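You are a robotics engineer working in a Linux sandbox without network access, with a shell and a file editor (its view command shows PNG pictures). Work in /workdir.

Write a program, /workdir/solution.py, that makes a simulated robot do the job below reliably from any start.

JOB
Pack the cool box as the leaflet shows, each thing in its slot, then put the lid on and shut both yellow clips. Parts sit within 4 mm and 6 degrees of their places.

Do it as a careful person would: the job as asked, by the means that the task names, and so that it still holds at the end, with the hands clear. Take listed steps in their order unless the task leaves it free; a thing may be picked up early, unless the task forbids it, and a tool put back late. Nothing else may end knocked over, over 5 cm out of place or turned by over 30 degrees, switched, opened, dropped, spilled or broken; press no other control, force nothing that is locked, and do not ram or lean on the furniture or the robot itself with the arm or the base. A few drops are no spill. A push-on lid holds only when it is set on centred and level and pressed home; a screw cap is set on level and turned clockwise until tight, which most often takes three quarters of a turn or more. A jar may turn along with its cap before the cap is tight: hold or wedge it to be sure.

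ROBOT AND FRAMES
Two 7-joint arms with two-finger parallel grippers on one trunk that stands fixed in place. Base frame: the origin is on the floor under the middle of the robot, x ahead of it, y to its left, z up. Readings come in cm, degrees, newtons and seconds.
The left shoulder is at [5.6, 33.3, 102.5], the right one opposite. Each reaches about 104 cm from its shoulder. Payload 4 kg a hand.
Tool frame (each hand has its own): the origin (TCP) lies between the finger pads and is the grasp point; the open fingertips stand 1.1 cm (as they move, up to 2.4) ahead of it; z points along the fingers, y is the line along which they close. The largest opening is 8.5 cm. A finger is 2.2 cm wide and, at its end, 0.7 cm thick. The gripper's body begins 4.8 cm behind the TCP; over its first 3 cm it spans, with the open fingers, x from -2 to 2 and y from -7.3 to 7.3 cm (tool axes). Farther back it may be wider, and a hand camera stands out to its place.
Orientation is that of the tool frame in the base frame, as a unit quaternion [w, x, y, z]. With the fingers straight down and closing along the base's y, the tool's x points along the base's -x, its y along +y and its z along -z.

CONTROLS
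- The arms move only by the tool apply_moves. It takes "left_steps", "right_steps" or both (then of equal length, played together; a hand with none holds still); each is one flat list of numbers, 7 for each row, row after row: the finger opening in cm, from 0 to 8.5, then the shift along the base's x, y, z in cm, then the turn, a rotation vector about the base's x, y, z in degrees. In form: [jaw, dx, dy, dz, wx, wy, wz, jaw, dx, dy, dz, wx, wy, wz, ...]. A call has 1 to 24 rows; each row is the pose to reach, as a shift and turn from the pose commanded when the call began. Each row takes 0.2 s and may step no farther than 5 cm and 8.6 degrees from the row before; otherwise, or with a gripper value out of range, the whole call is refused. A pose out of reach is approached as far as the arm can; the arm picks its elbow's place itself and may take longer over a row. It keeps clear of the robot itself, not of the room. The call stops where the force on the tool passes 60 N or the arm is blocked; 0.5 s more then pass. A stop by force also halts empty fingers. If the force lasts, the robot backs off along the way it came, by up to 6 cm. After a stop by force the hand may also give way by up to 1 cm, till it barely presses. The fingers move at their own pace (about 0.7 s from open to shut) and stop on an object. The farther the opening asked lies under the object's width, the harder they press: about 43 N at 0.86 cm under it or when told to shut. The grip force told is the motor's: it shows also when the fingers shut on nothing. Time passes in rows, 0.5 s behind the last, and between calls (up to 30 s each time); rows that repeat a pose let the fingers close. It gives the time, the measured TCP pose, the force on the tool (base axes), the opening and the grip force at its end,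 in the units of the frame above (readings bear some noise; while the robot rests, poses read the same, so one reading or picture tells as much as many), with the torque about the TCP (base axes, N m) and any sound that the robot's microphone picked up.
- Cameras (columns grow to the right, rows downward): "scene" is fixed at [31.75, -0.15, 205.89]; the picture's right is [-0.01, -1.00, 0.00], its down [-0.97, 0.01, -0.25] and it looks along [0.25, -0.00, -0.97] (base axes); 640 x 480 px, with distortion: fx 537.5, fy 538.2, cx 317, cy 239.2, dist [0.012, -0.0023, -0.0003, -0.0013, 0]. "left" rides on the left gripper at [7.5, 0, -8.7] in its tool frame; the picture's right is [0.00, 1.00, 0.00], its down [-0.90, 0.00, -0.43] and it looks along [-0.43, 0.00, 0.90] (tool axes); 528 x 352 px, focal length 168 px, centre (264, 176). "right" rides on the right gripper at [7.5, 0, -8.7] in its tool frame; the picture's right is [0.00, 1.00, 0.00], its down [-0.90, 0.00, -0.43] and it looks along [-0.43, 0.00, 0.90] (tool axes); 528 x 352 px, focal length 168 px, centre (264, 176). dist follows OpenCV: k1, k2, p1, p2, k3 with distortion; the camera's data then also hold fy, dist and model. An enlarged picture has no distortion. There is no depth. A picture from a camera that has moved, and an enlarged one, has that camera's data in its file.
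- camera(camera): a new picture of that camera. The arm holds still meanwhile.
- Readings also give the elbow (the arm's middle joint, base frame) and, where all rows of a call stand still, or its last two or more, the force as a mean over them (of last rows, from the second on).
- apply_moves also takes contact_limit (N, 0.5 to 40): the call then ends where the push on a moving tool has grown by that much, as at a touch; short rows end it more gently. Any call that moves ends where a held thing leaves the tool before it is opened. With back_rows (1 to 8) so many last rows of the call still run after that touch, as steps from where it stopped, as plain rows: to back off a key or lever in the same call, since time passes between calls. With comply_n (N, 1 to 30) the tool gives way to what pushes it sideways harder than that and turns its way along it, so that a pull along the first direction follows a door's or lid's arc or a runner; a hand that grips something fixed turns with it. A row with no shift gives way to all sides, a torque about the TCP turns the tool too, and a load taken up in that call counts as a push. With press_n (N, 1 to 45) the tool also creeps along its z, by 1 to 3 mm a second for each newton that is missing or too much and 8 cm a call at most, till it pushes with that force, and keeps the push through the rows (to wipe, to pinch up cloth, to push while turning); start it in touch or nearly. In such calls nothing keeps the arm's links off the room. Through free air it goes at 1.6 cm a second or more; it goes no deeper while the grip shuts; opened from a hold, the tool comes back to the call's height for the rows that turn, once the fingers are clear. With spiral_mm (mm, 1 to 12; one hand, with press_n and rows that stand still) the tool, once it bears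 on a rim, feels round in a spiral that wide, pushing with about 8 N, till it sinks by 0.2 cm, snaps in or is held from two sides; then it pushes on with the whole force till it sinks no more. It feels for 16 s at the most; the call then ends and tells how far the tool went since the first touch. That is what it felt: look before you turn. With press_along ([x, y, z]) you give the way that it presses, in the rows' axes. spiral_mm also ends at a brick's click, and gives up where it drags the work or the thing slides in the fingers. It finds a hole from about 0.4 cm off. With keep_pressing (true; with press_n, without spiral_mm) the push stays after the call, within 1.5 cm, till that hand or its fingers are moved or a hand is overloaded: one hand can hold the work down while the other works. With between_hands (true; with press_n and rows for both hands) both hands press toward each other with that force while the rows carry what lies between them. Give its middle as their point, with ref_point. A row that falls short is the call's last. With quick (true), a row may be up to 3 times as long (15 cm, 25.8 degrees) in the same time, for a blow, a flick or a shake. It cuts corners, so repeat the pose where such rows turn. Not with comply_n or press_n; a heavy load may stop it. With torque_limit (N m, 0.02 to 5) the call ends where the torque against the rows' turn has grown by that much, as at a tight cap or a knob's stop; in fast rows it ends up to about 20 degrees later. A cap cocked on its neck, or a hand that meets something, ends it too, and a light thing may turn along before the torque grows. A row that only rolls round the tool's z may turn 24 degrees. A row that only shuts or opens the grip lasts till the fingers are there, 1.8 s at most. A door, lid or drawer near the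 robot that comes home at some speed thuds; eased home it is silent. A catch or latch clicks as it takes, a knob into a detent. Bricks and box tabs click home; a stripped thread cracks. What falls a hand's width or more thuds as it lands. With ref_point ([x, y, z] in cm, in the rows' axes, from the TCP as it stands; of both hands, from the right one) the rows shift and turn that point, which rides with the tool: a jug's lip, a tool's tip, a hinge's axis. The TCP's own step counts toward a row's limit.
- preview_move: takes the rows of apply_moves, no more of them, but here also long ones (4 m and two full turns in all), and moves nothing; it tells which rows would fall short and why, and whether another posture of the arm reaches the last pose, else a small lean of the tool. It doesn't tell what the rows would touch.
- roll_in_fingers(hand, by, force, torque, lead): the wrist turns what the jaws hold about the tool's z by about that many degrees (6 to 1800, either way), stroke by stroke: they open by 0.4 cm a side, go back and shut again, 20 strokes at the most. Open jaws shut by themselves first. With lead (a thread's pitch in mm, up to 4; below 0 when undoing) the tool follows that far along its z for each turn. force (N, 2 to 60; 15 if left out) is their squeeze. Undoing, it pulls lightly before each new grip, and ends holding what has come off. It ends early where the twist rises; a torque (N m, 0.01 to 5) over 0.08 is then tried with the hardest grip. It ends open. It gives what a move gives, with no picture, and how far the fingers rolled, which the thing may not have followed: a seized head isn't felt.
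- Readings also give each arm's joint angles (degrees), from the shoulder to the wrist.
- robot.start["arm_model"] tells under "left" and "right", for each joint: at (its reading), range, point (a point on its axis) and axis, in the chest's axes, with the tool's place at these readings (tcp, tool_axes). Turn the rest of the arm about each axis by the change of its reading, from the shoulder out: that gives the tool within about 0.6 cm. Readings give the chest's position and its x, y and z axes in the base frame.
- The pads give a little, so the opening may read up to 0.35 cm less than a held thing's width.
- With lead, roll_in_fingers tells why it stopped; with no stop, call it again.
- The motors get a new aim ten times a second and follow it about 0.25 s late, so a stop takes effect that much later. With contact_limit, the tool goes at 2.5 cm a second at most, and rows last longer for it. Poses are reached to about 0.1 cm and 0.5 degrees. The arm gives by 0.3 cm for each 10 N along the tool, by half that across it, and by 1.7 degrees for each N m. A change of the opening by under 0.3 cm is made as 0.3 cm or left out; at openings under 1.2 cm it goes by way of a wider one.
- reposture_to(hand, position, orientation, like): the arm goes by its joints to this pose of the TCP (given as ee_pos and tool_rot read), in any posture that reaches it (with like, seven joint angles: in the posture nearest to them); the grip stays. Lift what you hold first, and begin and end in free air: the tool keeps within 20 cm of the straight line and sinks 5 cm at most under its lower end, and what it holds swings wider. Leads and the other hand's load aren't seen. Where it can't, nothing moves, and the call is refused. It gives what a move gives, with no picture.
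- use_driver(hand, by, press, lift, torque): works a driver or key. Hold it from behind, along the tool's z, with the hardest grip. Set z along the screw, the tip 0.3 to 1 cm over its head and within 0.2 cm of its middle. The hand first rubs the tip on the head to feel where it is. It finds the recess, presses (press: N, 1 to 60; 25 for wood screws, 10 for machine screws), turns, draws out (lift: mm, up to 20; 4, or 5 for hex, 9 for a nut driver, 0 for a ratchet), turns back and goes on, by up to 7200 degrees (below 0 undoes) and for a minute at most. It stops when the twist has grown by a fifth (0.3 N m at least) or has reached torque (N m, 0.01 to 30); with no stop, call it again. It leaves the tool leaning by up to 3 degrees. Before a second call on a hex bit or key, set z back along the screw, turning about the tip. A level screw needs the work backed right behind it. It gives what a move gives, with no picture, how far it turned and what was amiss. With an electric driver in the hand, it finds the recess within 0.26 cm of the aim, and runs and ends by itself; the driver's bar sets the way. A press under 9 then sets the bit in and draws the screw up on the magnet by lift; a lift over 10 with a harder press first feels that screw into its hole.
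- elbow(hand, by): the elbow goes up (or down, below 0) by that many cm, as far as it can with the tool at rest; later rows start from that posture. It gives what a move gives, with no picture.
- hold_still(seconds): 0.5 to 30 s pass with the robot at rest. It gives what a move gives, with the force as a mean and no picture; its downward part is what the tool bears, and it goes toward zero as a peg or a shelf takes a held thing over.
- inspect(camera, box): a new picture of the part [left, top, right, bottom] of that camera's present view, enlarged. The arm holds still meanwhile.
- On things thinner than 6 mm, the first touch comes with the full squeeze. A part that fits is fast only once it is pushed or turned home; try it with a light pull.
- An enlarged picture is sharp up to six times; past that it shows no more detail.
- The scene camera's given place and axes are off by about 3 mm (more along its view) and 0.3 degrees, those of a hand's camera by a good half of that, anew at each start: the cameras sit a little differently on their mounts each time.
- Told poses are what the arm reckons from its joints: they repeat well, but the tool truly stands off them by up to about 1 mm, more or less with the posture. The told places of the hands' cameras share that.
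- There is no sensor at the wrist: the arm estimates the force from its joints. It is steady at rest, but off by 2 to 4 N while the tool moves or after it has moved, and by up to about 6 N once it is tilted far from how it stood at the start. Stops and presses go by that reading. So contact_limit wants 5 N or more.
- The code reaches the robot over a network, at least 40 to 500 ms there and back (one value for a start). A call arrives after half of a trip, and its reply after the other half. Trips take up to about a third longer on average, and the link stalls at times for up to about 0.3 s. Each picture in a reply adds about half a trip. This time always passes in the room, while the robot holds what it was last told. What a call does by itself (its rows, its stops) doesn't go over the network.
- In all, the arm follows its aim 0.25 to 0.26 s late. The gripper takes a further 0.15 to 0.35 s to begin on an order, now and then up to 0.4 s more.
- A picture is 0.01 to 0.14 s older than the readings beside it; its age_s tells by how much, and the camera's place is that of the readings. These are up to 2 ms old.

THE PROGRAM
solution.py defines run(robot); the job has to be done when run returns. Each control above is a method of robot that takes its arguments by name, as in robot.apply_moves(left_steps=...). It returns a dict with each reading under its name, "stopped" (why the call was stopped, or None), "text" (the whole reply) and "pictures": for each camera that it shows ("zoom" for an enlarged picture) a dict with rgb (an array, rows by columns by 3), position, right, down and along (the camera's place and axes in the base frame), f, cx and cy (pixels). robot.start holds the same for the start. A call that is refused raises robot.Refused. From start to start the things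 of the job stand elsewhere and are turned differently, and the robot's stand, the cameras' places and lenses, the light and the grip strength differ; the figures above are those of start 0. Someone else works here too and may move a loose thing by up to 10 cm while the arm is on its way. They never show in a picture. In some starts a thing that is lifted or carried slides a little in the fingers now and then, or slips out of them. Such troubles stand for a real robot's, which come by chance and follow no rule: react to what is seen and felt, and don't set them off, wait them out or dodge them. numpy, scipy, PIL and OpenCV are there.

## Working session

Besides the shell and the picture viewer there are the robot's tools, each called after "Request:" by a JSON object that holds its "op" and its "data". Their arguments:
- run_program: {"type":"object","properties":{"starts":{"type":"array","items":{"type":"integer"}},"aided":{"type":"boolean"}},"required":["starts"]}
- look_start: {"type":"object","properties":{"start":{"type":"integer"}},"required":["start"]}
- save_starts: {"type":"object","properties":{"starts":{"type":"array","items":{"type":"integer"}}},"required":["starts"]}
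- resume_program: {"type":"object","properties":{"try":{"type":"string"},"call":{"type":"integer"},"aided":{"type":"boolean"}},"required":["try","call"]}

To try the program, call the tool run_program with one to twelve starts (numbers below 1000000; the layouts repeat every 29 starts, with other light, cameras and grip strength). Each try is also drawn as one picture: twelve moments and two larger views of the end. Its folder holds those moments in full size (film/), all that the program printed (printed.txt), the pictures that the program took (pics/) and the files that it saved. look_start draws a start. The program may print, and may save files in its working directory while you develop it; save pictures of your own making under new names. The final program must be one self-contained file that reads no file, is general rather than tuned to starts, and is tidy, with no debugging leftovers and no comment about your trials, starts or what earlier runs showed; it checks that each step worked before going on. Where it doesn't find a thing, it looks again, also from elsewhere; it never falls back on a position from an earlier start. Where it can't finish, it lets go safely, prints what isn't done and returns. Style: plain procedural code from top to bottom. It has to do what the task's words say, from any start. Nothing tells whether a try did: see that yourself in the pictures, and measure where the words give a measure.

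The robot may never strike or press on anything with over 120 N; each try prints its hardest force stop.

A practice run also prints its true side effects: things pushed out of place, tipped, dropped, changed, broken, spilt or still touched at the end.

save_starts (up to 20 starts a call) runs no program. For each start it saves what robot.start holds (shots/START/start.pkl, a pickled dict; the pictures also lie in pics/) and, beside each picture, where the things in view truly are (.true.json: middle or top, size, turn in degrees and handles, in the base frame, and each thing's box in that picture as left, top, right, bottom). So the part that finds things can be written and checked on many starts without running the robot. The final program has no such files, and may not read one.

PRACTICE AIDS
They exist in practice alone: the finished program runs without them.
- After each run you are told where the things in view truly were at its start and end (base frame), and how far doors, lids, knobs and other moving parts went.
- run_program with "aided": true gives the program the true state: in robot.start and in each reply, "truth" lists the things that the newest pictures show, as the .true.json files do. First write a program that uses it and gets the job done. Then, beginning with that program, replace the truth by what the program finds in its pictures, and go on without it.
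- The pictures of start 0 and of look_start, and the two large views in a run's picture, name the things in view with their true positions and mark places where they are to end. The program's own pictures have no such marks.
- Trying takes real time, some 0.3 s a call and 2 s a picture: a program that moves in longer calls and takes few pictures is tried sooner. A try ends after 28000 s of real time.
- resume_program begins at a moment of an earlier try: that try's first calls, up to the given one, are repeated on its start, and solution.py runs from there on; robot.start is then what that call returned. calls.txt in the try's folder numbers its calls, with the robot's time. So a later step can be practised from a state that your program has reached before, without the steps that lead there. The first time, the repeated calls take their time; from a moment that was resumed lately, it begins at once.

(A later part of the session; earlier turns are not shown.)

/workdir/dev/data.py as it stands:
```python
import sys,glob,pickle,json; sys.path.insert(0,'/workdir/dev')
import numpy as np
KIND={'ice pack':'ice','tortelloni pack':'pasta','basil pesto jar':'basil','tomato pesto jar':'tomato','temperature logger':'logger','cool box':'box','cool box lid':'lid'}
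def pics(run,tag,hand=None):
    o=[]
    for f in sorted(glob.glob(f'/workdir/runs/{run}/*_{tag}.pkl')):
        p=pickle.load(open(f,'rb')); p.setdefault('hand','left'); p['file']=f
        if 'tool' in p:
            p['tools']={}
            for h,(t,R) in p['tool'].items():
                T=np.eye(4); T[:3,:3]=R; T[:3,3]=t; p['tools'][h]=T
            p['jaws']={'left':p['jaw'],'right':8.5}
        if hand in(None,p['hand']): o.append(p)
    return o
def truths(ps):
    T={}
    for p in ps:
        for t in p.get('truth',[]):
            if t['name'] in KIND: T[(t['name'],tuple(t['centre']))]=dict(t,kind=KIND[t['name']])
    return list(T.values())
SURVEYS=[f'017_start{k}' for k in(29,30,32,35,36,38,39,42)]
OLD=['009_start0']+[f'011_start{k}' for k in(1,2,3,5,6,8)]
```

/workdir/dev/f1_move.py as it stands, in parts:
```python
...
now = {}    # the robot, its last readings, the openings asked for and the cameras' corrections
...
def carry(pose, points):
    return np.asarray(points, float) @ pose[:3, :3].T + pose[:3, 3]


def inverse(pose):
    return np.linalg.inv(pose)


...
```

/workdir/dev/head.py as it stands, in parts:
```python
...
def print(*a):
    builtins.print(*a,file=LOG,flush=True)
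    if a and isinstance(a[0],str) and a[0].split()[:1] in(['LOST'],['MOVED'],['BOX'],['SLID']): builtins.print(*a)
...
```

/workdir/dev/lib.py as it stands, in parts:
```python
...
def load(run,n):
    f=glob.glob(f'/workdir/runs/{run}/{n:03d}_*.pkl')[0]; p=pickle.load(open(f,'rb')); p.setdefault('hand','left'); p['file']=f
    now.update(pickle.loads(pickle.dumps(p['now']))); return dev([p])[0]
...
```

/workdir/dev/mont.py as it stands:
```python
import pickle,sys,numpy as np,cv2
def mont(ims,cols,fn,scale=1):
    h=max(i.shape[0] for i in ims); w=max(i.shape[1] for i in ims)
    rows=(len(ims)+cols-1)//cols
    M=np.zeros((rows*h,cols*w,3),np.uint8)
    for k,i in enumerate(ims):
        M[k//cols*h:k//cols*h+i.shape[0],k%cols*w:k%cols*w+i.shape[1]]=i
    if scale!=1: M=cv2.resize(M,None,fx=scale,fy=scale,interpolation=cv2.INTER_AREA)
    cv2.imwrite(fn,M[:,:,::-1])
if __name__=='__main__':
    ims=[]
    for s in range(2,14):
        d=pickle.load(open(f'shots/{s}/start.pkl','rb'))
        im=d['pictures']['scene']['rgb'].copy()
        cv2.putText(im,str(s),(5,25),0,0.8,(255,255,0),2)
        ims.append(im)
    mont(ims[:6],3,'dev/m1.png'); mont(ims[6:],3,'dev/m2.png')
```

```bash
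cd /workdir/runs; echo 97; grep -A22 "grip logger [-0-9.]* [0-9.]* \[" 022_start97/log.txt | grep -v survey | cut -c1-210; grep -B7 -m1 TROUBLE 022_start97/log.txt | cut -c1-250; for s in 89 100 92 101 62; do echo == $s; grep -B4 -A4 -m1 TROUBLE 022_start$s/log.txt | cut -c1-250; done
```

```text
97
[239/32] grip logger -0.83 0.05 [63.7 42.6 78.4] -85 25
[251/33]   hover logger 0.98 err [1.1 0.4 0. ] yaw 0.5 tilt 0.0/0
[259/34]   around logger 0.81 err [1.3 0.5 0. ] yaw -0.2 tilt 0.0/0
[262/35]   grip logger 0.78 err [ 1.5  0.2 -0. ] yaw 0.5 tilt 0.1/0 1.6 39.3 [-0.1  0.   2.   0.  -0.1  0.1] [ 0.2 -0.2 -0.9  0.  -0.1  0. ]
[274/36]   held logger 0.62 err [-2.2 -0.2 -3.6] yaw -0.3 tilt 1.5/1 [-2.8  0.  -8.6  0.   1.3  0. ] 1.6
[274/36]   follow box 1.00 err [-0.5  0.9  0. ] yaw -0.4 tilt 0.0/0
[285/37]   held logger 0.91 err [-2.9 -0.3 -4. ] yaw -0.4 tilt 1.1/2 [-3.5  0.  -8.4 -0.   2.4 -0. ] 1.6
[291/37]    move left [-0.  -0.1 -3.9  0.2  0.1  0.4] {'contact_limit': 8} stopped in row 12 (left hand): the force on the tool changed by as muc [] [81.06, 4.53, 88.93] [23.2, 58.3, 2.3, 46.8, 3.4, 47.8, -11.8
[291/37] down [0 0] [-0.04 -0.03  2.5 ] [-2.1, 2.1, 0.3] [-0.41, -0.22, -0.06]
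[300/38]   follow box 1.00 err [-0.5  0.9  0. ] yaw -0.4 tilt 0.0/0
[300/38]   seated logger 0.41 err [ 11.7   1.8 -13. ] yaw -0.4 tilt 0.0/46 [-2.6  1.8 -1. ]
[300/38] DONE pack slot 4 (temperature logger)
[308/41] grip ice -0.96 0.0 [82.9 19.6 79.5] -7 40
[316/42]   hover ice 1.00 err [-1.5  0.5  0. ] yaw -0.3 tilt 0.0/0
[321/43]   around ice 0.95 err [-2.1  0.3  0. ] yaw -0.2 tilt 0.0/0
[324/44]   grip ice 0.85 err [-2.1  0.9  0.2] yaw -0.3 tilt 0.2/0 2.2 40.2 [ 0.5  0.  -0.7  0.  -0.9  0.2] [-0.6  0.1  0.1  0.   0.2  0. ]
[334/45]   held ice 0.79 err [ 1.1  0.2 -4.8] yaw 0.4 tilt 0.5/1 [ 2.2  0.  -4.7  0.  -0.4  0. ] 2.2
[334/45]   follow box 1.00 err [-0.  1.  0.] yaw -0.4 tilt 0.0/0
[436/59] grip ice -0.86 0.0 [62.  27.7 79.5] -89 35
[447/60]   hover ice 1.00 err [-0.7  0.2  0. ] yaw -0.5 tilt 0.0/0
[455/61]   around ice 0.95 err [-0.7  0.3  0. ] yaw -0.6 tilt 0.0/0
[457/62]   grip ice 0.82 err [-1.2  0.7  0.3] yaw -0.4 tilt 0.5/0 2.2 40.1 [ 0.3  0.  -0.1 -0.  -1.1 -0.2] [-0.9  0.5 -0.3  0.   0.1  0. ]
[467/63]   held ice 0.67 err [-1.3  0.7  7.1] yaw 0.3 tilt 0.2/1 [-2.8 -0.  -2.4  0.   1.2  0. ] 2.2
[467/63]   follow box 1.00 err [-0.2  1.   0. ] yaw -0.4 tilt 0.0/0
[474/63]    move left [ 0.   0.1 -8.7 -0.3 -0.1  0.2] {'contact_limit': 8} stopped in row 15 (left hand): the force on the tool changed by as muc [] [69.8, 7.33, 97.18] [35.5, 34.6, 17.3, 84.0, -6.2, 28.5, -6.8]
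[474/63] TROUBLE the ice pack was stopped on its way into the box
== 89
[473/51]   hover ice 1.00 err [-2.5 -0.   0. ] yaw -0.1 tilt 0.0/0
[483/52]   around ice 1.00 err [-2.2  0.1  0. ] yaw -0.3 tilt 0.0/0
[486/53]   grip ice 0.85 err [-2.6  0.7 -0.2] yaw -0.1 tilt 0.1/0 2.21 35.5 [ 0.4  0.   0.4 -0.  -0.5 -0.2] [ 0.3  0.9 -0.   0.  -0.   0. ]
[489/53]    move left [ 0.   0.  16.2  0.   0.   0. ] {} stopped in row 5 (left hand): the held thing left the tool; the comman [] [61.88, 30.77, 90.1] [-34.3, 53.1, -39.0, 72.4, -4.8, 66.2, 99.4]
[489/53] TROUBLE the ice pack slipped out of the fingers
[506/55]   follow box 0.99 err [-0.6  2.3  0. ] yaw -0.1 tilt 0.0/0
[506/55]   seated ice 0.00 err [ -0.8 112.1  -0. ] yaw 0.9 tilt 0.0/0 [0. 0. 0.]
[509/56]   follow box 1.00 err [-0.4  2.7  0. ] yaw -0.1 tilt 0.0/0
[509/56]   seated ice 0.00 err [ -0.6 112.5  -0. ] yaw 0.9 tilt 0.0/0 [ 0. -0.  0.]
== 100
[38/6]   hover basil 0.91 err [0.8 0.7 0. ] yaw -12.0 tilt 0.0/0
[46/7]   around basil 0.78 err [0.8 1.3 0. ] yaw -12.0 tilt 0.0/0
[48/8]   grip basil 0.91 err [ 0.7  1.1 -0.4] yaw -12.0 tilt 0.1/0 5.08 43.6 [ 0.9  0.  -1.2  0.   0.  -0. ] [-0.1  0.9 -0.4  0.   0.3  0. ]
[50/8]    move left [ 0.   0.  16.2 -0.  -0.  -0. ] {} stopped in row 6 (left hand): the held thing left the tool; the comman [] [55.57, 19.56, 88.69] [30.5, 27.0, 15.2, 134.0, -0.1, -25.0, -9.6]
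[50/8] TROUBLE the basil pesto jar slipped out of the fingers
[60/10]   follow box 0.91 err [0.8 1.3 0. ] yaw -0.3 tilt 0.0/0
[60/10]   seated basil 0.00 err [ 335.1 -149.3   18. ] yaw -41.3 tilt 0.0/0 [0. 0. 0.]
[61/11]   follow box 0.99 err [1.3 1.2 0. ] yaw -0.2 tilt 0.0/0
[61/11]   seated basil 0.00 err [ 335.4 -149.6   18. ] yaw -41.2 tilt 0.0/0 [0. 0. 0.]
== 92
[765/97]   grip lid 1.00 err [ 0.8 -0.8  0.2] yaw -0.2 tilt 0.1/0 1.8 31.0 [ 0.2  0.  -0.3 -0.  -0.  -0.1] [-0.2 -2.2  0.2  0.   0.1  0. ]
[784/98]   held lid 0.39 err [-2.3 -2.9 21.5] yaw 0.1 tilt 5.7/1 [-2.9 -0.  -0.9  0.   5.5  0. ] 1.8
[790/98]    move right [ 0.   0.  -3.1 -0.  -0.1  0.2] {'contact_limit': 8} stopped in row 5 (right hand): the force on the tool changed by as muc [] [70.01, -4.63, 95.77] [-14.6, 64.7, -60.2, 55.4, 10.0, 60.6, 69.2]
[790/98] lid down 92.49972417452044 [2.6, 3.4, 2.0] [-0.57, -0.19, 0.12] 66.45651193609903
[790/98] TROUBLE the lid was stopped above the box
[808/99]    move right [ -0.    0.  -16.8  -0.4  -0.1   0.1] {'contact_limit': 8} stopped in row 11 (right hand): the force on the tool changed by as mu [] [69.1, -44.45, 82.66] [-16.5, 44.2, -7.9, 112.0, -7.4, -22.2, 11.6]
[809/99]    move right [ 0.1  0.1 -2.9 -0.1  0.3  0.2] {'contact_limit': 6} stopped in row 5 (right hand): the force on the tool changed by as muc [] [69.2, -44.39, 82.67] [-16.0, 44.1, -7.5, 111.5, -7.7, -21.0, 11.7]
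[820/100]   lidon lid 0.29 err [   7.2 -162.9  132.3] yaw 6.2 tilt 1.4/0 [-247.   -12.4    0.3   -0.9   -1.3   90.3]
[822/101]   lidon lid 0.31 err [  19.  -170.7  133.6] yaw 6.3 tilt 1.0/0 [-239.3   -0.5    1.6   -1.    -0.6   90.4]
== 101
[13/0]    move left [ 2.3 -4.7  0.7 -4.6  0.4 26.2] {}  ['left hand out of reach, approached as far as the arm can: row 1 (row 1: joint 1 at its end (1 is at the shoulder); short by 0.4 cm and 2.0 degrees)'] [59.04, 2.78, 109.74] [175.2, -49.6, 90.4,
[13/0] TROUBLE the left hand did not get to [ 61.  -1. 110.]
[20/2]   find box 1.00 err [ 1.  -2.3  2.4] yaw 0.7 tilt 0.0/0
[24/3]   cal box 1.00 err [ 1.2 -1.7  0. ] yaw 0.6 tilt 0.0/0 [0.   0.   2.07] [-0.05 -0.    0.  ]
[24/3] DONE measure the cool box with the left camera
[33/6]   survey basil 0.75 err [2.3 1.5 0. ] yaw -9.0 tilt 0.0/0 0.97
== 62
[170/23]   survey pasta 0.88 err [-1.8  0.3  0. ] yaw 0.2 tilt 0.0/90 1.06
[170/23] grip basil -1.0 0.0 [56.2 16.4 78. ] -25 45
[180/24]   hover basil 0.97 err [-1.   0.1  0. ] yaw -14.0 tilt 0.0/0
[186/24]    move left [ 0.1 -0.  -7.2 -0.1  0.5  0.2] {'contact_limit': 7} stopped in row 16 (left hand): the force on the tool changed by as muc [] [55.19, 16.95, 84.05] [-0.7, 37.2, -17.6, 133.6, 1.6, -33.3, 14.0]
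[186/24] TROUBLE the fingers were stopped on their way to the basil pesto jar
[195/26]   follow box 1.00 err [-0.4  0.6  0. ] yaw -0.3 tilt 0.0/0
[195/26]   seated basil 0.00 err [-37.9 136.   -0. ] yaw -10.3 tilt 0.0/0 [-0.  0.  0.]
[196/27]   follow box 1.00 err [-0.5  1.2  0. ] yaw -0.3 tilt 0.0/0
[196/27]   seated basil 0.00 err [-38.2 136.6  -0. ] yaw -10.3 tilt 0.0/0 [0. 0. 0.]
```

```bash
cd /workdir/dev; cat > t_sl.py <<'E'
from lib import *
import os
D=[]
for r in sorted(glob.glob('/workdir/runs/02[12]_start*')):
    cur=None
    for f in sorted(glob.glob(r+'/*.pkl')):
        tag=os.path.basename(f)[4:-4]
        if tag not in('grip','entry','low','lidover'): continue
        p=load(os.path.basename(r),int(os.path.basename(f)[:3])); hand=p['src']['hand']; h=now['held'][hand]; T=p['src']['tools'][hand]
        c=[t for t in truths([p['src']]) if t['kind']==h['kind']]
        if not c: continue
        t=min(c,key=lambda t:np.linalg.norm(np.array(t['centre'])-(T@h['pose'])[:3,3]))
        e=(tag,os.path.basename(f)[:3],p['src']['rgb'],{k:v for k,v in p['src'].items() if k not in('rgb','truth')},carry(inverse(T),t['centre']),t['tilt'])
        if tag=='grip': cur=[os.path.basename(r),hand,h['kind'],[e]]; D.append(cur)
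        elif len(cur[3])<3: cur[3].append(e)
pickle.dump(D,open('/tmp/sl.pkl','wb'))
for r,hand,k,E in D:
    g=E[0][3]['now']['held'][hand]['pose']
    d=[((e[4]-E[0][4])@g[:3,:3]*10)[[0,2]].round(1).tolist()+[e[5]] for e in E[1:]]
    if any(abs(x[0])>1.8 or abs(x[1])>2 for x in d): print(r,k,E[0][1],d,'grip x',round(inverse(g)[0,3],1))
print(len(D))
E
python t_sl.py; cd ../runs; grep -h " seated" 02[12]_start*/log.txt | awk '{if($4>0.05) a[$3]=a[$3]" "$4} END{for(k in a) print k, a[k]}' | python -c "
import sys
for l in sys.stdin:
    w=l.split(); print(w[0],sorted(map(float,w[1:]))[:9])"; head -8 022_start101/calls.txt | cut -c1-330; head -1 022_start101/log.txt
```

```text
021_start64 basil 009 [[0.1, -1.6, 0], [-0.0, -2.1, 0]] grip x -1.2
021_start65 logger 035 [[2.2, 1.1, 1], [2.4, 2.0, 0]] grip x -0.9
021_start67 ice 052 [[0.0, -4.1, 0], [-0.0, -4.2, 0]] grip x -0.8
021_start67 pasta 080 [[1.4, -5.6, 90], [0.3, -5.2, 90]] grip x -0.3
021_start70 ice 063 [[1.8, -2.9, 2], [1.0, -3.5, 3]] grip x 1.2
021_start70 pasta 108 [[0.8, -1.2, 90], [0.4, -3.0, 90]] grip x -0.1
022_start100 ice 053 [[0.6, -6.8, 1], [1.6, -6.9, 2]] grip x -0.7
022_start61 tomato 017 [[-0.4, -6.7, 4], [0.2, -7.8, 3]] grip x -1.1
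022_start61 logger 035 [[-0.1, 0.5, 1], [0.4, -2.9, 1]] grip x -0.9
022_start88 basil 034 [[-0.1, -2.1, 2], [-0.2, -3.0, 3]] grip x -1.2
022_start88 ice 052 [[-0.1, -2.7, 0], [0.0, -3.2, 1]] grip x -0.9
022_start88 ice 070 [[0.9, -13.0, 1], [1.3, -12.4, 2]] grip x -0.6
022_start89 tomato 017 [[-1.1, -6.9, 4], [-1.0, -8.3, 4]] grip x -1.1
022_start89 ice 062 [[-0.4, -6.4, 1], [0.1, -6.7, 1]] grip x -0.6
022_start89 pasta 080 [[-0.3, -6.1, 90], [-0.6, -6.6, 90]] grip x -0.4
022_start92 ice 044 [[-0.6, -7.9, 1], [0.3, -6.8, 1]] grip x -0.8
022_start92 ice 067 [[-2.2, -1.2, 1], [-1.2, -1.0, 1]] grip x -0.7
022_start92 lid 097 [[0.3, -22.2, 1]] grip x -0.9
022_start95 pasta 071 [[0.3, -10.1, 90], [0.1, -9.8, 90]] grip x -0.4
022_start96 lid 093 [[0.2, -6.1, 1]] grip x -0.9
022_start97 logger 035 [[0.9, -5.1, 1], [1.0, -4.5, 2]] grip x -0.7
022_start97 ice 062 [[0.2, -6.8, 1]] grip x -0.6
022_start97 ice 082 [[-0.0, -6.9, 1]] grip x -0.6
022_start97 ice 092 [[1.1, -4.8, 1]] grip x -0.7
202
basil [0.73, 0.74, 0.78, 0.79, 0.81, 0.81, 0.82, 0.82, 0.83]
tomato [0.84, 0.89, 0.9, 0.92, 0.93, 0.93, 0.93, 0.97, 0.97]
logger [0.41, 0.65, 0.67, 0.7, 0.72, 0.72, 0.78, 0.79, 0.8]
pasta [0.62, 0.62, 0.62, 0.66, 0.67, 0.67, 0.68, 0.68, 0.68]
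ice [0.53, 0.67, 0.72, 0.72, 0.75, 0.77, 0.77, 0.78, 0.78]
1 6.3 s reposture_to
2 11.9 s apply_moves
3 12.8 s apply_moves
4 12.9 s camera
5 19.9 s reposture_to
6 20.1 s inspect
7 23.2 s reposture_to
8 24.2 s apply_moves
[13/0]    move left [ 2.3 -4.7  0.7 -4.6  0.4 26.2] {}  ['left hand out of reach, approached as far as the arm can: row 1 (row 1: joint 1 at its end (1 is at the shoulder); short by 0.4 cm and 2.0 degrees)'] [59.04, 2.78, 109.74] [175.2, -49.6, 90.4, 65.7, 65.5, 90.9, -31.3]
```

```bash
cd /workdir; ls; ls dev; wc -l dev/f*.py dev/log.py; cat dev/f1_move.py
```

```text
dev
pics
runs
shots
solution.py
start0
aided1.py
aided2.py
base.py
build.sh
bundle.pkl
bundle.py
data.py
exp.py
f1_move.py
f2_see.py
f3_task.py
f3_task_020.py
geo.py
grip.py
head.py
inner.py
kin.py
kin_core.py
lib.py
log.py
m1.png
m2.png
mont.py
s1.py
show.py
t1.py
t2.py
t_box.py
t_box2.py
t_cal.py
t_items.py
t_jam.py
t_jam2.py
t_lid.py
t_lid2.py
t_lidon.py
t_ls.py
t_model.py
t_pa.py
t_pa2.py
t_plan.py
t_plan2.py
t_reach.py
t_reach2.py
t_search.py
t_sl.py
t_tune.py
tab.py
tab2.py
  240 dev/f1_move.py
  248 dev/f2_see.py
  492 dev/f3_task.py
  441 dev/f3_task_020.py
   31 dev/log.py
 1452 total
"""Pack the cool box as its leaflet shows, put the lid on and shut both clips.

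Lengths are in cm, angles in degrees, poses are 4 x 4 matrices in the base frame.
A thing's own x runs along its length, its y across it and its z up. The box's own x points
to its row of jars and its origin lies on the floor of the room, under its middle.
"""
import cv2
import numpy as np
from scipy.ndimage import map_coordinates
from scipy.optimize import least_squares
from scipy.spatial.transform import Rotation

TABLE, FLOOR, RIM = 74.0, 75.8, 88.0    # heights of the table, the box's floor and its rim
HIGH = 100.0                            # from this height up a hand can swing over everything
EASY_POSTURE = np.array([0, 45, 0, 70, 0, 50, 0.0])
SIDE = {"left": 1, "right": -1}
OTHER = {"left": "right", "right": "left"}
PARKED = {"left": (38, 52, 112), "right": (40, -45, 112)}

now = {}    # the robot, its last readings, the openings asked for and the cameras' corrections


class Trouble(Exception):
    """A step did not work."""


def need(condition, complaint):
    if not condition:
        raise Trouble(complaint)


# ---------------------------------------------------------------- poses

def frame(place=(0, 0, 0), turn=(0, 0, 0)):
    pose = np.eye(4)
    pose[:3, :3] = Rotation.from_rotvec(turn, degrees=True).as_matrix()
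    pose[:3, 3] = place
    return pose


def upright(x, y, z, heading=0.0):
    return frame((x, y, z), (0, 0, heading))


def tool(place, heading, pitch):
    """A tool pose: fingers down, leaning by pitch toward heading, the camera on that side."""
    return upright(*place, heading) @ frame(turn=(0, -pitch, 0)) @ np.diag([1.0, -1, -1, 1])


def at_height(pose, z):
    return frame((0, 0, z - pose[2, 3])) @ pose


def carry(pose, points):
    return np.asarray(points, float) @ pose[:3, :3].T + pose[:3, 3]


def inverse(pose):
    return np.linalg.inv(pose)


def turn_of(pose):
    return Rotation.from_matrix(pose[:3, :3]).as_rotvec(degrees=True)


def heading_of(pose):
    return np.degrees(np.arctan2(pose[1, 0], pose[0, 0]))


def tilt_of(pose):
    return np.degrees(np.arccos(np.clip(pose[2, 2], -1, 1)))


def apart(a, b):
    return np.linalg.norm(a[:3, 3] - b[:3, 3])


def unit(vectors):
    return vectors / np.maximum(np.linalg.norm(vectors, axis=-1, keepdims=True), 1e-9)


# ---------------------------------------------------------------- the arms

def reading(hand, name):
    return now["readings"][hand + "_" + name]


def tool_pose(hand):
    w, x, y, z = reading(hand, "tool_rot")
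    return frame(reading(hand, "ee_pos"), Rotation.from_quat([x, y, z, w]).as_rotvec(degrees=True))


def arm_at(hand, angles):
    """The tool's pose, and a point and the direction of each joint's axis, at these angles."""
    model = now["robot"].start["arm_model"][hand]
    axes, points = unit(np.array(model["axis"])), np.array(model["point"])
    turns = Rotation.from_rotvec(axes * (angles - model["at"])[:, None], degrees=True).as_matrix()
    link = np.eye(4)
    link[:3, :3] = np.transpose(now["robot"].start["chest axes"])
    link[:3, 3] = now["robot"].start["chest position"]
    for i, turn in enumerate(turns):
        step = np.eye(4)
        step[:3, :3], step[:3, 3] = turn, points[i] - turn @ points[i]
        points[i], axes[i] = carry(link, points[i]), link[:3, :3] @ axes[i]
        link = link @ step
    end = np.eye(4)
    end[:3, :3], end[:3, 3] = np.transpose(model["tool_axes"]), model["tcp"]
    return link @ end, points, axes


def posture_for(hand, goal):
    """Joint angles near the easy posture that reach this pose, or None."""
    low, high = np.transpose(now["robot"].start["arm_model"][hand]["range"])
    angles = EASY_POSTURE
    for step in range(60):
        pose, points, axes = arm_at(hand, angles)
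        miss = np.r_[goal[:3, 3] - pose[:3, 3], 30 * np.radians(turn_of(goal @ inverse(pose)))]
        slope = np.vstack([np.cross(axes, pose[:3, 3] - points).T, 30 * axes.T])
        change = np.degrees(slope.T @ np.linalg.solve(slope @ slope.T + 4 * np.eye(6), miss))
        if step < 40:
            change += 0.2 * (np.eye(7) - np.linalg.pinv(slope) @ slope) @ (EASY_POSTURE - angles)
        angles = np.clip(angles + change * 15 / max(15, np.abs(change).max()), low + 2, high - 2)
    return angles if np.linalg.norm(miss) < 0.3 else None


def from_shoulder(hand, pose):
    """From the shoulder to the wrist, with the tool at this pose."""
    return carry(pose, (0, 0, -31)) - (6, 33 * SIDE[hand], 102.5)


def drawn_back(hand, pose, way):
    """The pose, that much nearer to the shoulder."""
    return frame(-way * unit(from_shoulder(hand, pose) * (1, 1, 0))) @ pose


def in_reach(hand, pose):
    """Whether the arm reaches this pose, and the one above it from which it is approached."""
    return all(28 < np.linalg.norm(from_shoulder(hand, at_height(pose, z))) < 72.3
               for z in (pose[2, 3], max(pose[2, 3], HIGH)))


def tip(opening):
    """How far the fingertips stand ahead of the TCP."""
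    return np.sqrt(5.75 ** 2 - (opening / 2 - 0.57) ** 2) - 3.3


def hand_parts(opening):
    """The corners of the hand's convex parts in the tool frame: fingers, links, palm and body."""
    def part(*levels):
        return np.array([(x, y, z) for xs, ys, z in levels for x in xs for y in ys], float)

    pad, end, narrow, wide = opening / 2, tip(opening), (-1.1, 1.1), (-2, 2)
    finger = [part((narrow, (pad, pad + 0.7), end), (narrow, (pad, pad + 0.7), end - 0.6)),
              part((narrow, (pad, pad + 1.3), end - 0.6), (narrow, (pad, pad + 1.3), end - 3.8)),
              part((narrow, (pad, pad + 1.3), end - 3.8), ((-1.4, 1.4), (pad, pad + 3.1), end - 5.1)),
              part(((-1.4, 1.4), (pad + 1, pad + 3.1), end - 5.1), ((-1.4, 1.4), (4, 6.8), -7.2)),
              part((wide, (pad, pad + 1.3), end - 3.9), (wide, (0.6, 2), -6.3))]
    body = [part((wide, (-3.2, 3.2), -4.8), ((-3.2, 3.2), (-4.2, 4.2), -7.2)),
            part(((-1.4, 1.4), (-6.8, 6.8), -7.2), ((-1.4, 1.4), (-6.8, 6.8), -8.8)),
            part(((-3.5, 3.5), (-4.2, 4.2), -7.2), ((-4.6, 4.6), (-4.6, 4.6), -22)),
            part(((-6, -3.5), (-2.2, 2.2), -8.2), ((-6, -3.5), (-2.2, 2.2), -12)),
            part(((6.5, 9.5), (-1.5, 1.5), -8.3), ((6.5, 9.5), (-1.5, 1.5), -11.3)),
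            part(((3, 7.5), (-4.8, 4.8), -14), ((3, 7.5), (-4.8, 4.8), -16))]
    return finger + [corners * (1, -1, 1) for corners in finger] + body


def rows_to(hand, goal, step):
    """Rows that go straight to goal, gently at both ends, by at most step cm a row."""
    start = tool_pose(hand)
    whole = np.r_[goal[:3, 3] - start[:3, 3], turn_of(goal @ inverse(start))]
    count = int(1.5 * max(np.linalg.norm(whole[:3]) / step, np.linalg.norm(whole[3:]) / 8)) + 1
    part = np.arange(1, count + 1) / count
    return np.outer(part * part * (3 - 2 * part), whole)


def play(hand, rows, **limits):
    steps = np.column_stack([np.full(len(rows), now["opening"][hand]), rows])
    now["readings"] = now["robot"].apply_moves(**{hand + "_steps": steps.ravel().tolist()}, **limits)
    trace(hand, rows, limits)  # DEV
    if "click" in now["readings"]["text"]:
        now["clicked"] = True
    return not now["readings"]["stopped"]


def move(hand, goal, step=4.0, **limits):
    """Go straight to goal. False if the move was stopped or fell short."""
    rows = rows_to(hand, goal, step)
    while len(rows) > 24:
        if not play(hand, rows[:24], **limits):
            return False
        rows = rows[24:] - rows[23]
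    return play(hand, rows, **limits) and apart(tool_pose(hand), goal) < 1


def move_exactly(hand, goal, step=4.0, **limits):
    if not move(hand, goal, step, **limits):
        return False
    for _ in range(2):
        if apart(tool_pose(hand), goal) > 0.04 and not move(hand, goal):
            return False
    return True


def set_opening(hand, opening):
    now["opening"][hand] = float(np.clip(opening, 0, 8.5))
    return play(hand, np.zeros((5, 6)))


def swing(hand, goal):
    """Go to goal by the joints, high over the table, and end in an easy posture."""
    angles = posture_for(hand, goal)
    if angles is None:
        return move(hand, goal)
    x, y, z, w = Rotation.from_matrix(goal[:3, :3]).as_quat().tolist()
    try:
        now["readings"] = now["robot"].reposture_to(
            hand=hand, position=goal[:3, 3].tolist(), orientation=[w, x, y, z], like=angles.tolist())
    except now["robot"].Refused:
        return move(hand, goal)
    return not now["readings"]["stopped"]


def rise(hand, height=HIGH):
    pose = tool_pose(hand)
    if pose[2, 3] < height - 1:
        move(hand, at_height(pose, height), 2.0)


def travel(hand, goal):
    """Go up, across and down to goal."""
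    rise(hand)
    need(swing(hand, at_height(goal, max(goal[2, 3], HIGH))) and (goal[2, 3] >= HIGH or move(hand, goal)),
         f"the {hand} hand did not get to {goal[:3, 3].round()}")


def park(hand):
    goal = tool(PARKED[hand], 0, 20)
    if apart(tool_pose(hand), goal) > 2:
        travel(hand, goal)
```

```bash
cd /workdir; cat dev/f2_see.py
```

```text
# ---------------------------------------------------------------- pictures

# name: the hues, the saturations and the least brightness that count as this colour
COLOURS = {
    "cyan": ((175, 203), (0.22, 1.1), 0.14),
    "blue": ((207, 240), (0.35, 1.1), 0.12),
    "green": ((58, 125), (0.12, 1.1), 0.14),
    "red": ((-20, 11), (0.22, 1.1), 0.18),
    "orange": ((11, 21.5), (0.55, 1.1), 0.25),
    "brown": ((14, 24.5), (0.45, 0.8), 0.18),
    "yellow": ((38, 56), (0.45, 1.1), 0.22),
    "white": ((-60, 360), (-0.1, 0.2), 0.42),
}


def ramp(values, low, high):
    return np.clip((values - low) / (high - low), 0, 1)


def look(hand, part=None, tag="look"):
    """A picture of a hand's camera, or of a part of its view, with the camera's true place."""
    if part is None:
        reply = now["robot"].camera(camera=hand)
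    else:
        reply = now["robot"].inspect(camera=hand, box=list(part))
    shot = reply["pictures"][hand if part is None else "zoom"]
    keep(tag, dict(shot, hand=hand), reply)  # DEV
    return develop(shot, hand)


def develop(shot, hand):
    eye = np.eye(4)
    eye[:3] = np.transpose([shot["right"], shot["down"], shot["along"], shot["position"]])
    rgb = shot["rgb"].astype(np.float32) / 255
    if hand not in now["balance"]:
        top = rgb.max(2)
        pale = (rgb.min(2) > 0.7 * top) & (top < 0.98)
        white = np.median(rgb[pale & (top >= np.percentile(top[pale], 80))], axis=0)
        now["balance"][hand] = white.mean() / white
    rgb *= now["balance"][hand]
    hsv = cv2.cvtColor(cv2.GaussianBlur(rgb, (0, 0), 0.7), cv2.COLOR_RGB2HSV)
    hsv[..., 0] = (hsv[..., 0] + 40) % 360 - 40
    picture = {"rgb": rgb, "hsv": hsv, "eye": eye @ now["mount"][hand], "f": shot["f"],
               "centre": np.array([shot["cx"], shot["cy"]]) - 0.5, "open": np.ones(rgb.shape[:2], np.uint8)}
    for corners in hand_parts(reading(hand, "gripper_width") + 0.5)[:11]:
        picture = hidden_by(picture, carry(tool_pose(hand), corners))
    picture["open"][[0, 1, 2, -3, -2, -1]] = picture["open"][:, [0, 1, 2, -3, -2, -1]] = 0
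    return picture


def hidden_by(picture, corners):
    """The picture without what lies behind the convex body with these corners."""
    hull = cv2.convexHull(project(picture, corners).round().astype(np.int32))
    return dict(picture, open=cv2.fillConvexPoly(picture["open"].copy(), hull, 0))


def likeness(picture, colour):
    """From 0 to 1 for each pixel: how well it fits the colour."""
    if colour not in picture:
        hue, saturation, value = picture["hsv"].transpose(2, 0, 1)
        (hue_low, hue_high), (pale, deep), dark = COLOURS[colour]
        picture[colour] = (ramp(hue, hue_low - 3, hue_low) * ramp(hue, hue_high + 3, hue_high)
                           * ramp(saturation, pale - 0.07, pale) * ramp(saturation, deep + 0.07, deep)
                           * ramp(value, 0.7 * dark, dark))
    return picture[colour]


def project(picture, points, eye=None):
    """The pixels at which these points show; far outside for points behind the camera."""
    seen = carry(inverse(picture["eye"] if eye is None else eye), points)
    return picture["centre"] + picture["f"] * seen[..., :2] / np.maximum(seen[..., 2:], 1e-3)


def in_view(picture, pixels):
    """Which pixels lie in the picture and clear of the hand."""
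    return sample(picture["open"], pixels) > 0


def sample(image, pixels):
    if image.ndim == 3:
        return np.stack([sample(image[..., channel], pixels) for channel in range(3)], -1)
    return map_coordinates(image, [pixels[..., 1], pixels[..., 0]], order=1, mode="nearest")


# ---------------------------------------------------------------- fitting outlines

def slab(length, width, corner, low, high, edge):
    """Points on a block with rounded upright corners and rounded upper and lower edges."""
    angles = np.radians(np.concatenate([np.linspace(a, a + 90, 13) for a in (0, 90, 180, 270)]))
    outward = np.column_stack([np.cos(angles), np.sin(angles)])
    middles = np.repeat([(1, 1), (-1, 1), (-1, -1), (1, -1)], 13, 0) * (length / 2 - corner, width / 2 - corner)
    return np.vstack([np.column_stack([middles + outward * (corner - edge + edge * np.cos(a)), np.full(52, z)])
                      for a in np.radians([0, 20, 40, 60, 90])
                      for z in (high - edge + edge * np.sin(a), low + edge - edge * np.sin(a))])


# kind: the part whose outline is fitted, and that part's colour
SHAPES = {
    "ice": (slab(16, 2.2, 0.45, -5.5, 5.5, 0.45), "cyan"),
    "pasta": (slab(15.8, 5.3, 0, 5.5, 5.5, 0), "brown"),
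    "basil": (slab(4.9, 4.9, 2.45, 2.9, 4, 0.1), "green"),
    "tomato": (slab(4.9, 4.9, 2.45, 2.9, 4, 0.1), "red"),
    "logger": (slab(4, 1.6, 0.45, -4.4, 4.4, 0.45), "orange"),
    "lid": (slab(30.2, 26.4, 1.5, -2.4, -0.52, 0.2), "white"),
    "box": (slab(25.2, 29, 1.2, RIM - 0.85, RIM - 0.15, 0.35), "white"),
}


def outline(kind, pose, picture, count=120):
    """Points of a thing, in its own frame, that lie along its outline, in order."""
    cloud = SHAPES[kind][0]
    rays = carry(pose, cloud) - picture["eye"][:3, 3]
    flat = rays[:, :2] / np.maximum(-rays[:, 2:], 0.5)
    ring = cv2.convexHull(flat.astype(np.float32), returnPoints=False)[:, 0]
    ring = cloud[np.r_[ring, ring[0]]]
    way = np.r_[0, np.cumsum(np.linalg.norm(np.diff(ring, axis=0), axis=1))]
    stops = (np.arange(count) + 0.5) * way[-1] / count
    along = [np.column_stack([np.interp(stops + lead, way, ring[:, i]) for i in range(3)]) for lead in (0, 0.01)]
    return along


def find_edges(kind, pose, picture, reach):
    """Outline points in view, the outward direction at each, the edge found and whether there is one."""
    points, ahead = outline(kind, pose, picture)
    pixels = project(picture, carry(pose, points))
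    along = unit(project(picture, carry(pose, ahead)) - pixels)
    shown = in_view(picture, pixels)
    points, pixels, along = points[shown], pixels[shown], along[shown]
    outward = along[:, ::-1] * (-1, 1)
    scale = picture["f"] / carry(inverse(picture["eye"]) @ pose, points)[:, 2]
    span = np.maximum(reach * scale, 2.0)[:, None]
    steps = np.arange(-np.ceil(span.max(initial=2)) - 3, np.ceil(span.max(initial=2)) + 3.1, 0.5)
    grid = (pixels[:, None, None] + outward[:, None, None] * steps[:, None, None]
            + along[:, None, None] * np.array([-1.5, 0, 1.5])[:, None])
    rgb = sample(picture["rgb"], grid).mean(2)
    own = sample(likeness(picture, SHAPES[kind][1]), grid).mean(2)
    change = np.linalg.norm(rgb[:, 4:] - rgb[:, :-4], axis=2)
    before, strength, after = change[:, 2:-4], change[:, 3:-3], change[:, 4:-2]
    within, beyond, steps = own[:, :-10], own[:, 10:], steps[5:-5]
    if kind == "box":
        beyond = 1 - ramp(rgb[:, 9:-1, 2] / (rgb[:, 9:-1, 0] + 0.02), 1.15, 1.4)
    worth = (ramp(strength, 0.015, 0.08) * within * (1 - 0.85 * beyond) * (1 + strength)
             * (strength >= before) * (strength > after) * (np.abs(steps) <= span) / (1 + (steps / span) ** 2)
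             * in_view(picture, grid[:, 5:-5, 1]))
    best = np.arange(len(points)), worth.argmax(1)
    bend = np.minimum(before[best] - 2 * strength[best] + after[best], -1e-6)
    offset = steps[best[1]] + np.clip(0.25 * (before[best] - after[best]) / bend, -0.25, 0.25)
    return points, outward, pixels + outward * offset[:, None], worth[best] > 0.2


def fit(kind, guess, pictures, slack, reach=1.0, mount_slack=(0,) * 6):
    """Fit a thing's outline to the pictures, from a guess that is good to about reach.

    slack tells how far each shift and turn may stray from the guess (0: not at all), and
    mount_slack the same for the camera on its mount. Gives the pose, the share of the outline in
    view that lies on an edge, and the camera's correction.
    """
    slack = np.r_[slack, mount_slack].astype(float)
    free, values = slack > 0, np.zeros(np.count_nonzero(slack))

    def unpack(values):
        change = np.zeros(12)
        change[free] = values * slack[free]
        return guess @ frame(change[:3], change[3:6]), frame(change[6:9], change[9:])

    def misses(values):
        pose, mount = unpack(values)
        return np.concatenate([
            ((project(picture, carry(pose, points), picture["eye"] @ mount) - edges) * outward).sum(1)[found]
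            for picture, (points, outward, edges, found) in zip(pictures, evidence)])

    for reach in reach * np.array([1, 0.7, 0.4, 0.2, 0]):
        pose, mount = unpack(values)
        evidence = [find_edges(kind, pose, dict(picture, eye=picture["eye"] @ mount), reach) for picture in pictures]
        tolerance = 0.5 + 4 * reach
        values = least_squares(
            lambda v: np.r_[tolerance * np.arctan(misses(v) / tolerance), v], values, max_nfev=8).x
    pose, mount = unpack(values)
    return pose, np.sum(np.abs(misses(values)) < 1) / max(sum(len(e[0]) for e in evidence), 30), mount


# ---------------------------------------------------------------- finding things

CELL = 0.25
MAP_X, MAP_Y = np.arange(40, 104, CELL), np.arange(-64, 68, CELL)

# kind: the height of its top, that of its origin, the turn after which it looks the same, and
# the patches of its top: colour, weight, place along the thing, length, width, and a hole in the patch
TOPS = {
    "ice": (84.9, 79.5, 180, [("cyan", 1, 0, 15.5, 1.8, 0), ("cyan", -0.6, 0, 18, 4.6, 1)]),
    "pasta": (85, 79.5, 360, [("brown", 0.5, 2.8, 10, 5, 0), ("white", 0.7, -4.8, 4, 2.8, 0),
                              ("white", -0.8, -4.8, 6.2, 5.2, 0.7)]),
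    "basil": (82, 78, 0, [("green", 1, 0, 4.6, 4.6, 0), ("green", -0.6, 0, 8, 8, 1)]),
    "tomato": (82, 78, 0, [("red", 1, 0, 4.6, 4.6, 0), ("red", -0.6, 0, 8, 8, 1)]),
    "logger": (82.8, 78.4, 180, [("orange", 1, 0, 3.6, 1.3, 0), ("orange", -1, 0, 6.6, 4.2, 1)]),
    "lid": (80.3, 77.2, 180, [("blue", 0.5, 0, 10, 1.3, 0), ("white", 0.5, 0, 17, 9, 2)]),
    "box": (RIM, 0, 180, [("blue", 1, 0, 26.6, 30.4, 0.7), ("white", 0.3, 0, 25, 28.8, 1),
                          ("blue", -1, 0, 24, 28, 2)]),
}


def plan_view(pictures, colour, height):
    """A map of the places at this height that have the colour in the pictures which show them."""
    points = np.stack(np.meshgrid(MAP_X, MAP_Y, height, indexing="ij"), -1)[:, :, 0]
    total, count = np.zeros((2, len(MAP_X), len(MAP_Y)), np.float32)
    for picture in pictures:
        pixels = project(picture, points)
        shown = in_view(picture, pixels)
        total += shown * np.sqrt(sample(likeness(picture, colour), pixels))
        count += shown
    return (total / np.maximum(count, 1)) ** 2


def stencil(heading, along, length, width, band, round_):
    """A patch's cells on the map, with weights that add up to one."""
    half = int((abs(along) + np.hypot(length, width) / 2) / CELL) + 1
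    x, y = np.mgrid[-half:half + 1, -half:half + 1] * CELL
    cos, sin = np.cos(np.radians(heading)), np.sin(np.radians(heading))
    depth = np.minimum(length / 2 - np.abs(x * cos + y * sin - along), width / 2 - np.abs(y * cos - x * sin))
    if round_:
        depth = length / 2 - np.hypot(x, y)
    cells = (depth > 0) & ((depth < band) | (band == 0))
    return (cells / cells.sum()).astype(np.float32)


def search(kind, pictures, count=1, lift=0):
    """The likeliest places of things of this kind, as (score, pose): on the table, or by lift above it."""
    top, middle, period, patches = TOPS[kind]
    maps = {colour: plan_view(pictures, colour, top + lift) for colour in {patch[0] for patch in patches}}
    best, headings = np.full((2, len(MAP_X), len(MAP_Y)), -1.0)
    for heading in np.arange(-90, max(period, 1) - 90, 4):
        score = sum(weight * cv2.filter2D(maps[colour], -1, stencil(heading, *patch, period == 0))
                    for colour, weight, *patch in patches)
        headings[score > best] = heading
        best = np.maximum(best, score)
    cells = np.stack(np.meshgrid(MAP_X, MAP_Y, 0, indexing="ij"), -1)[:, :, 0]
    if kind != "box" and not lift:
        best[np.all(np.abs(carry(inverse(now["box"]), cells)) < (14, 16, 1), axis=2)] = -1
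    found = []
    for _ in range(count):
        i, j = np.unravel_index(best.argmax(), best.shape)
        pose = upright(MAP_X[i], MAP_Y[j], middle + lift, headings[i, j])
        found.append((best[i, j], pose))
        best[np.all(np.abs(carry(inverse(pose), cells)) < (patches[0][3] + 1, 4, 100), axis=2)] = -1
    return found
```

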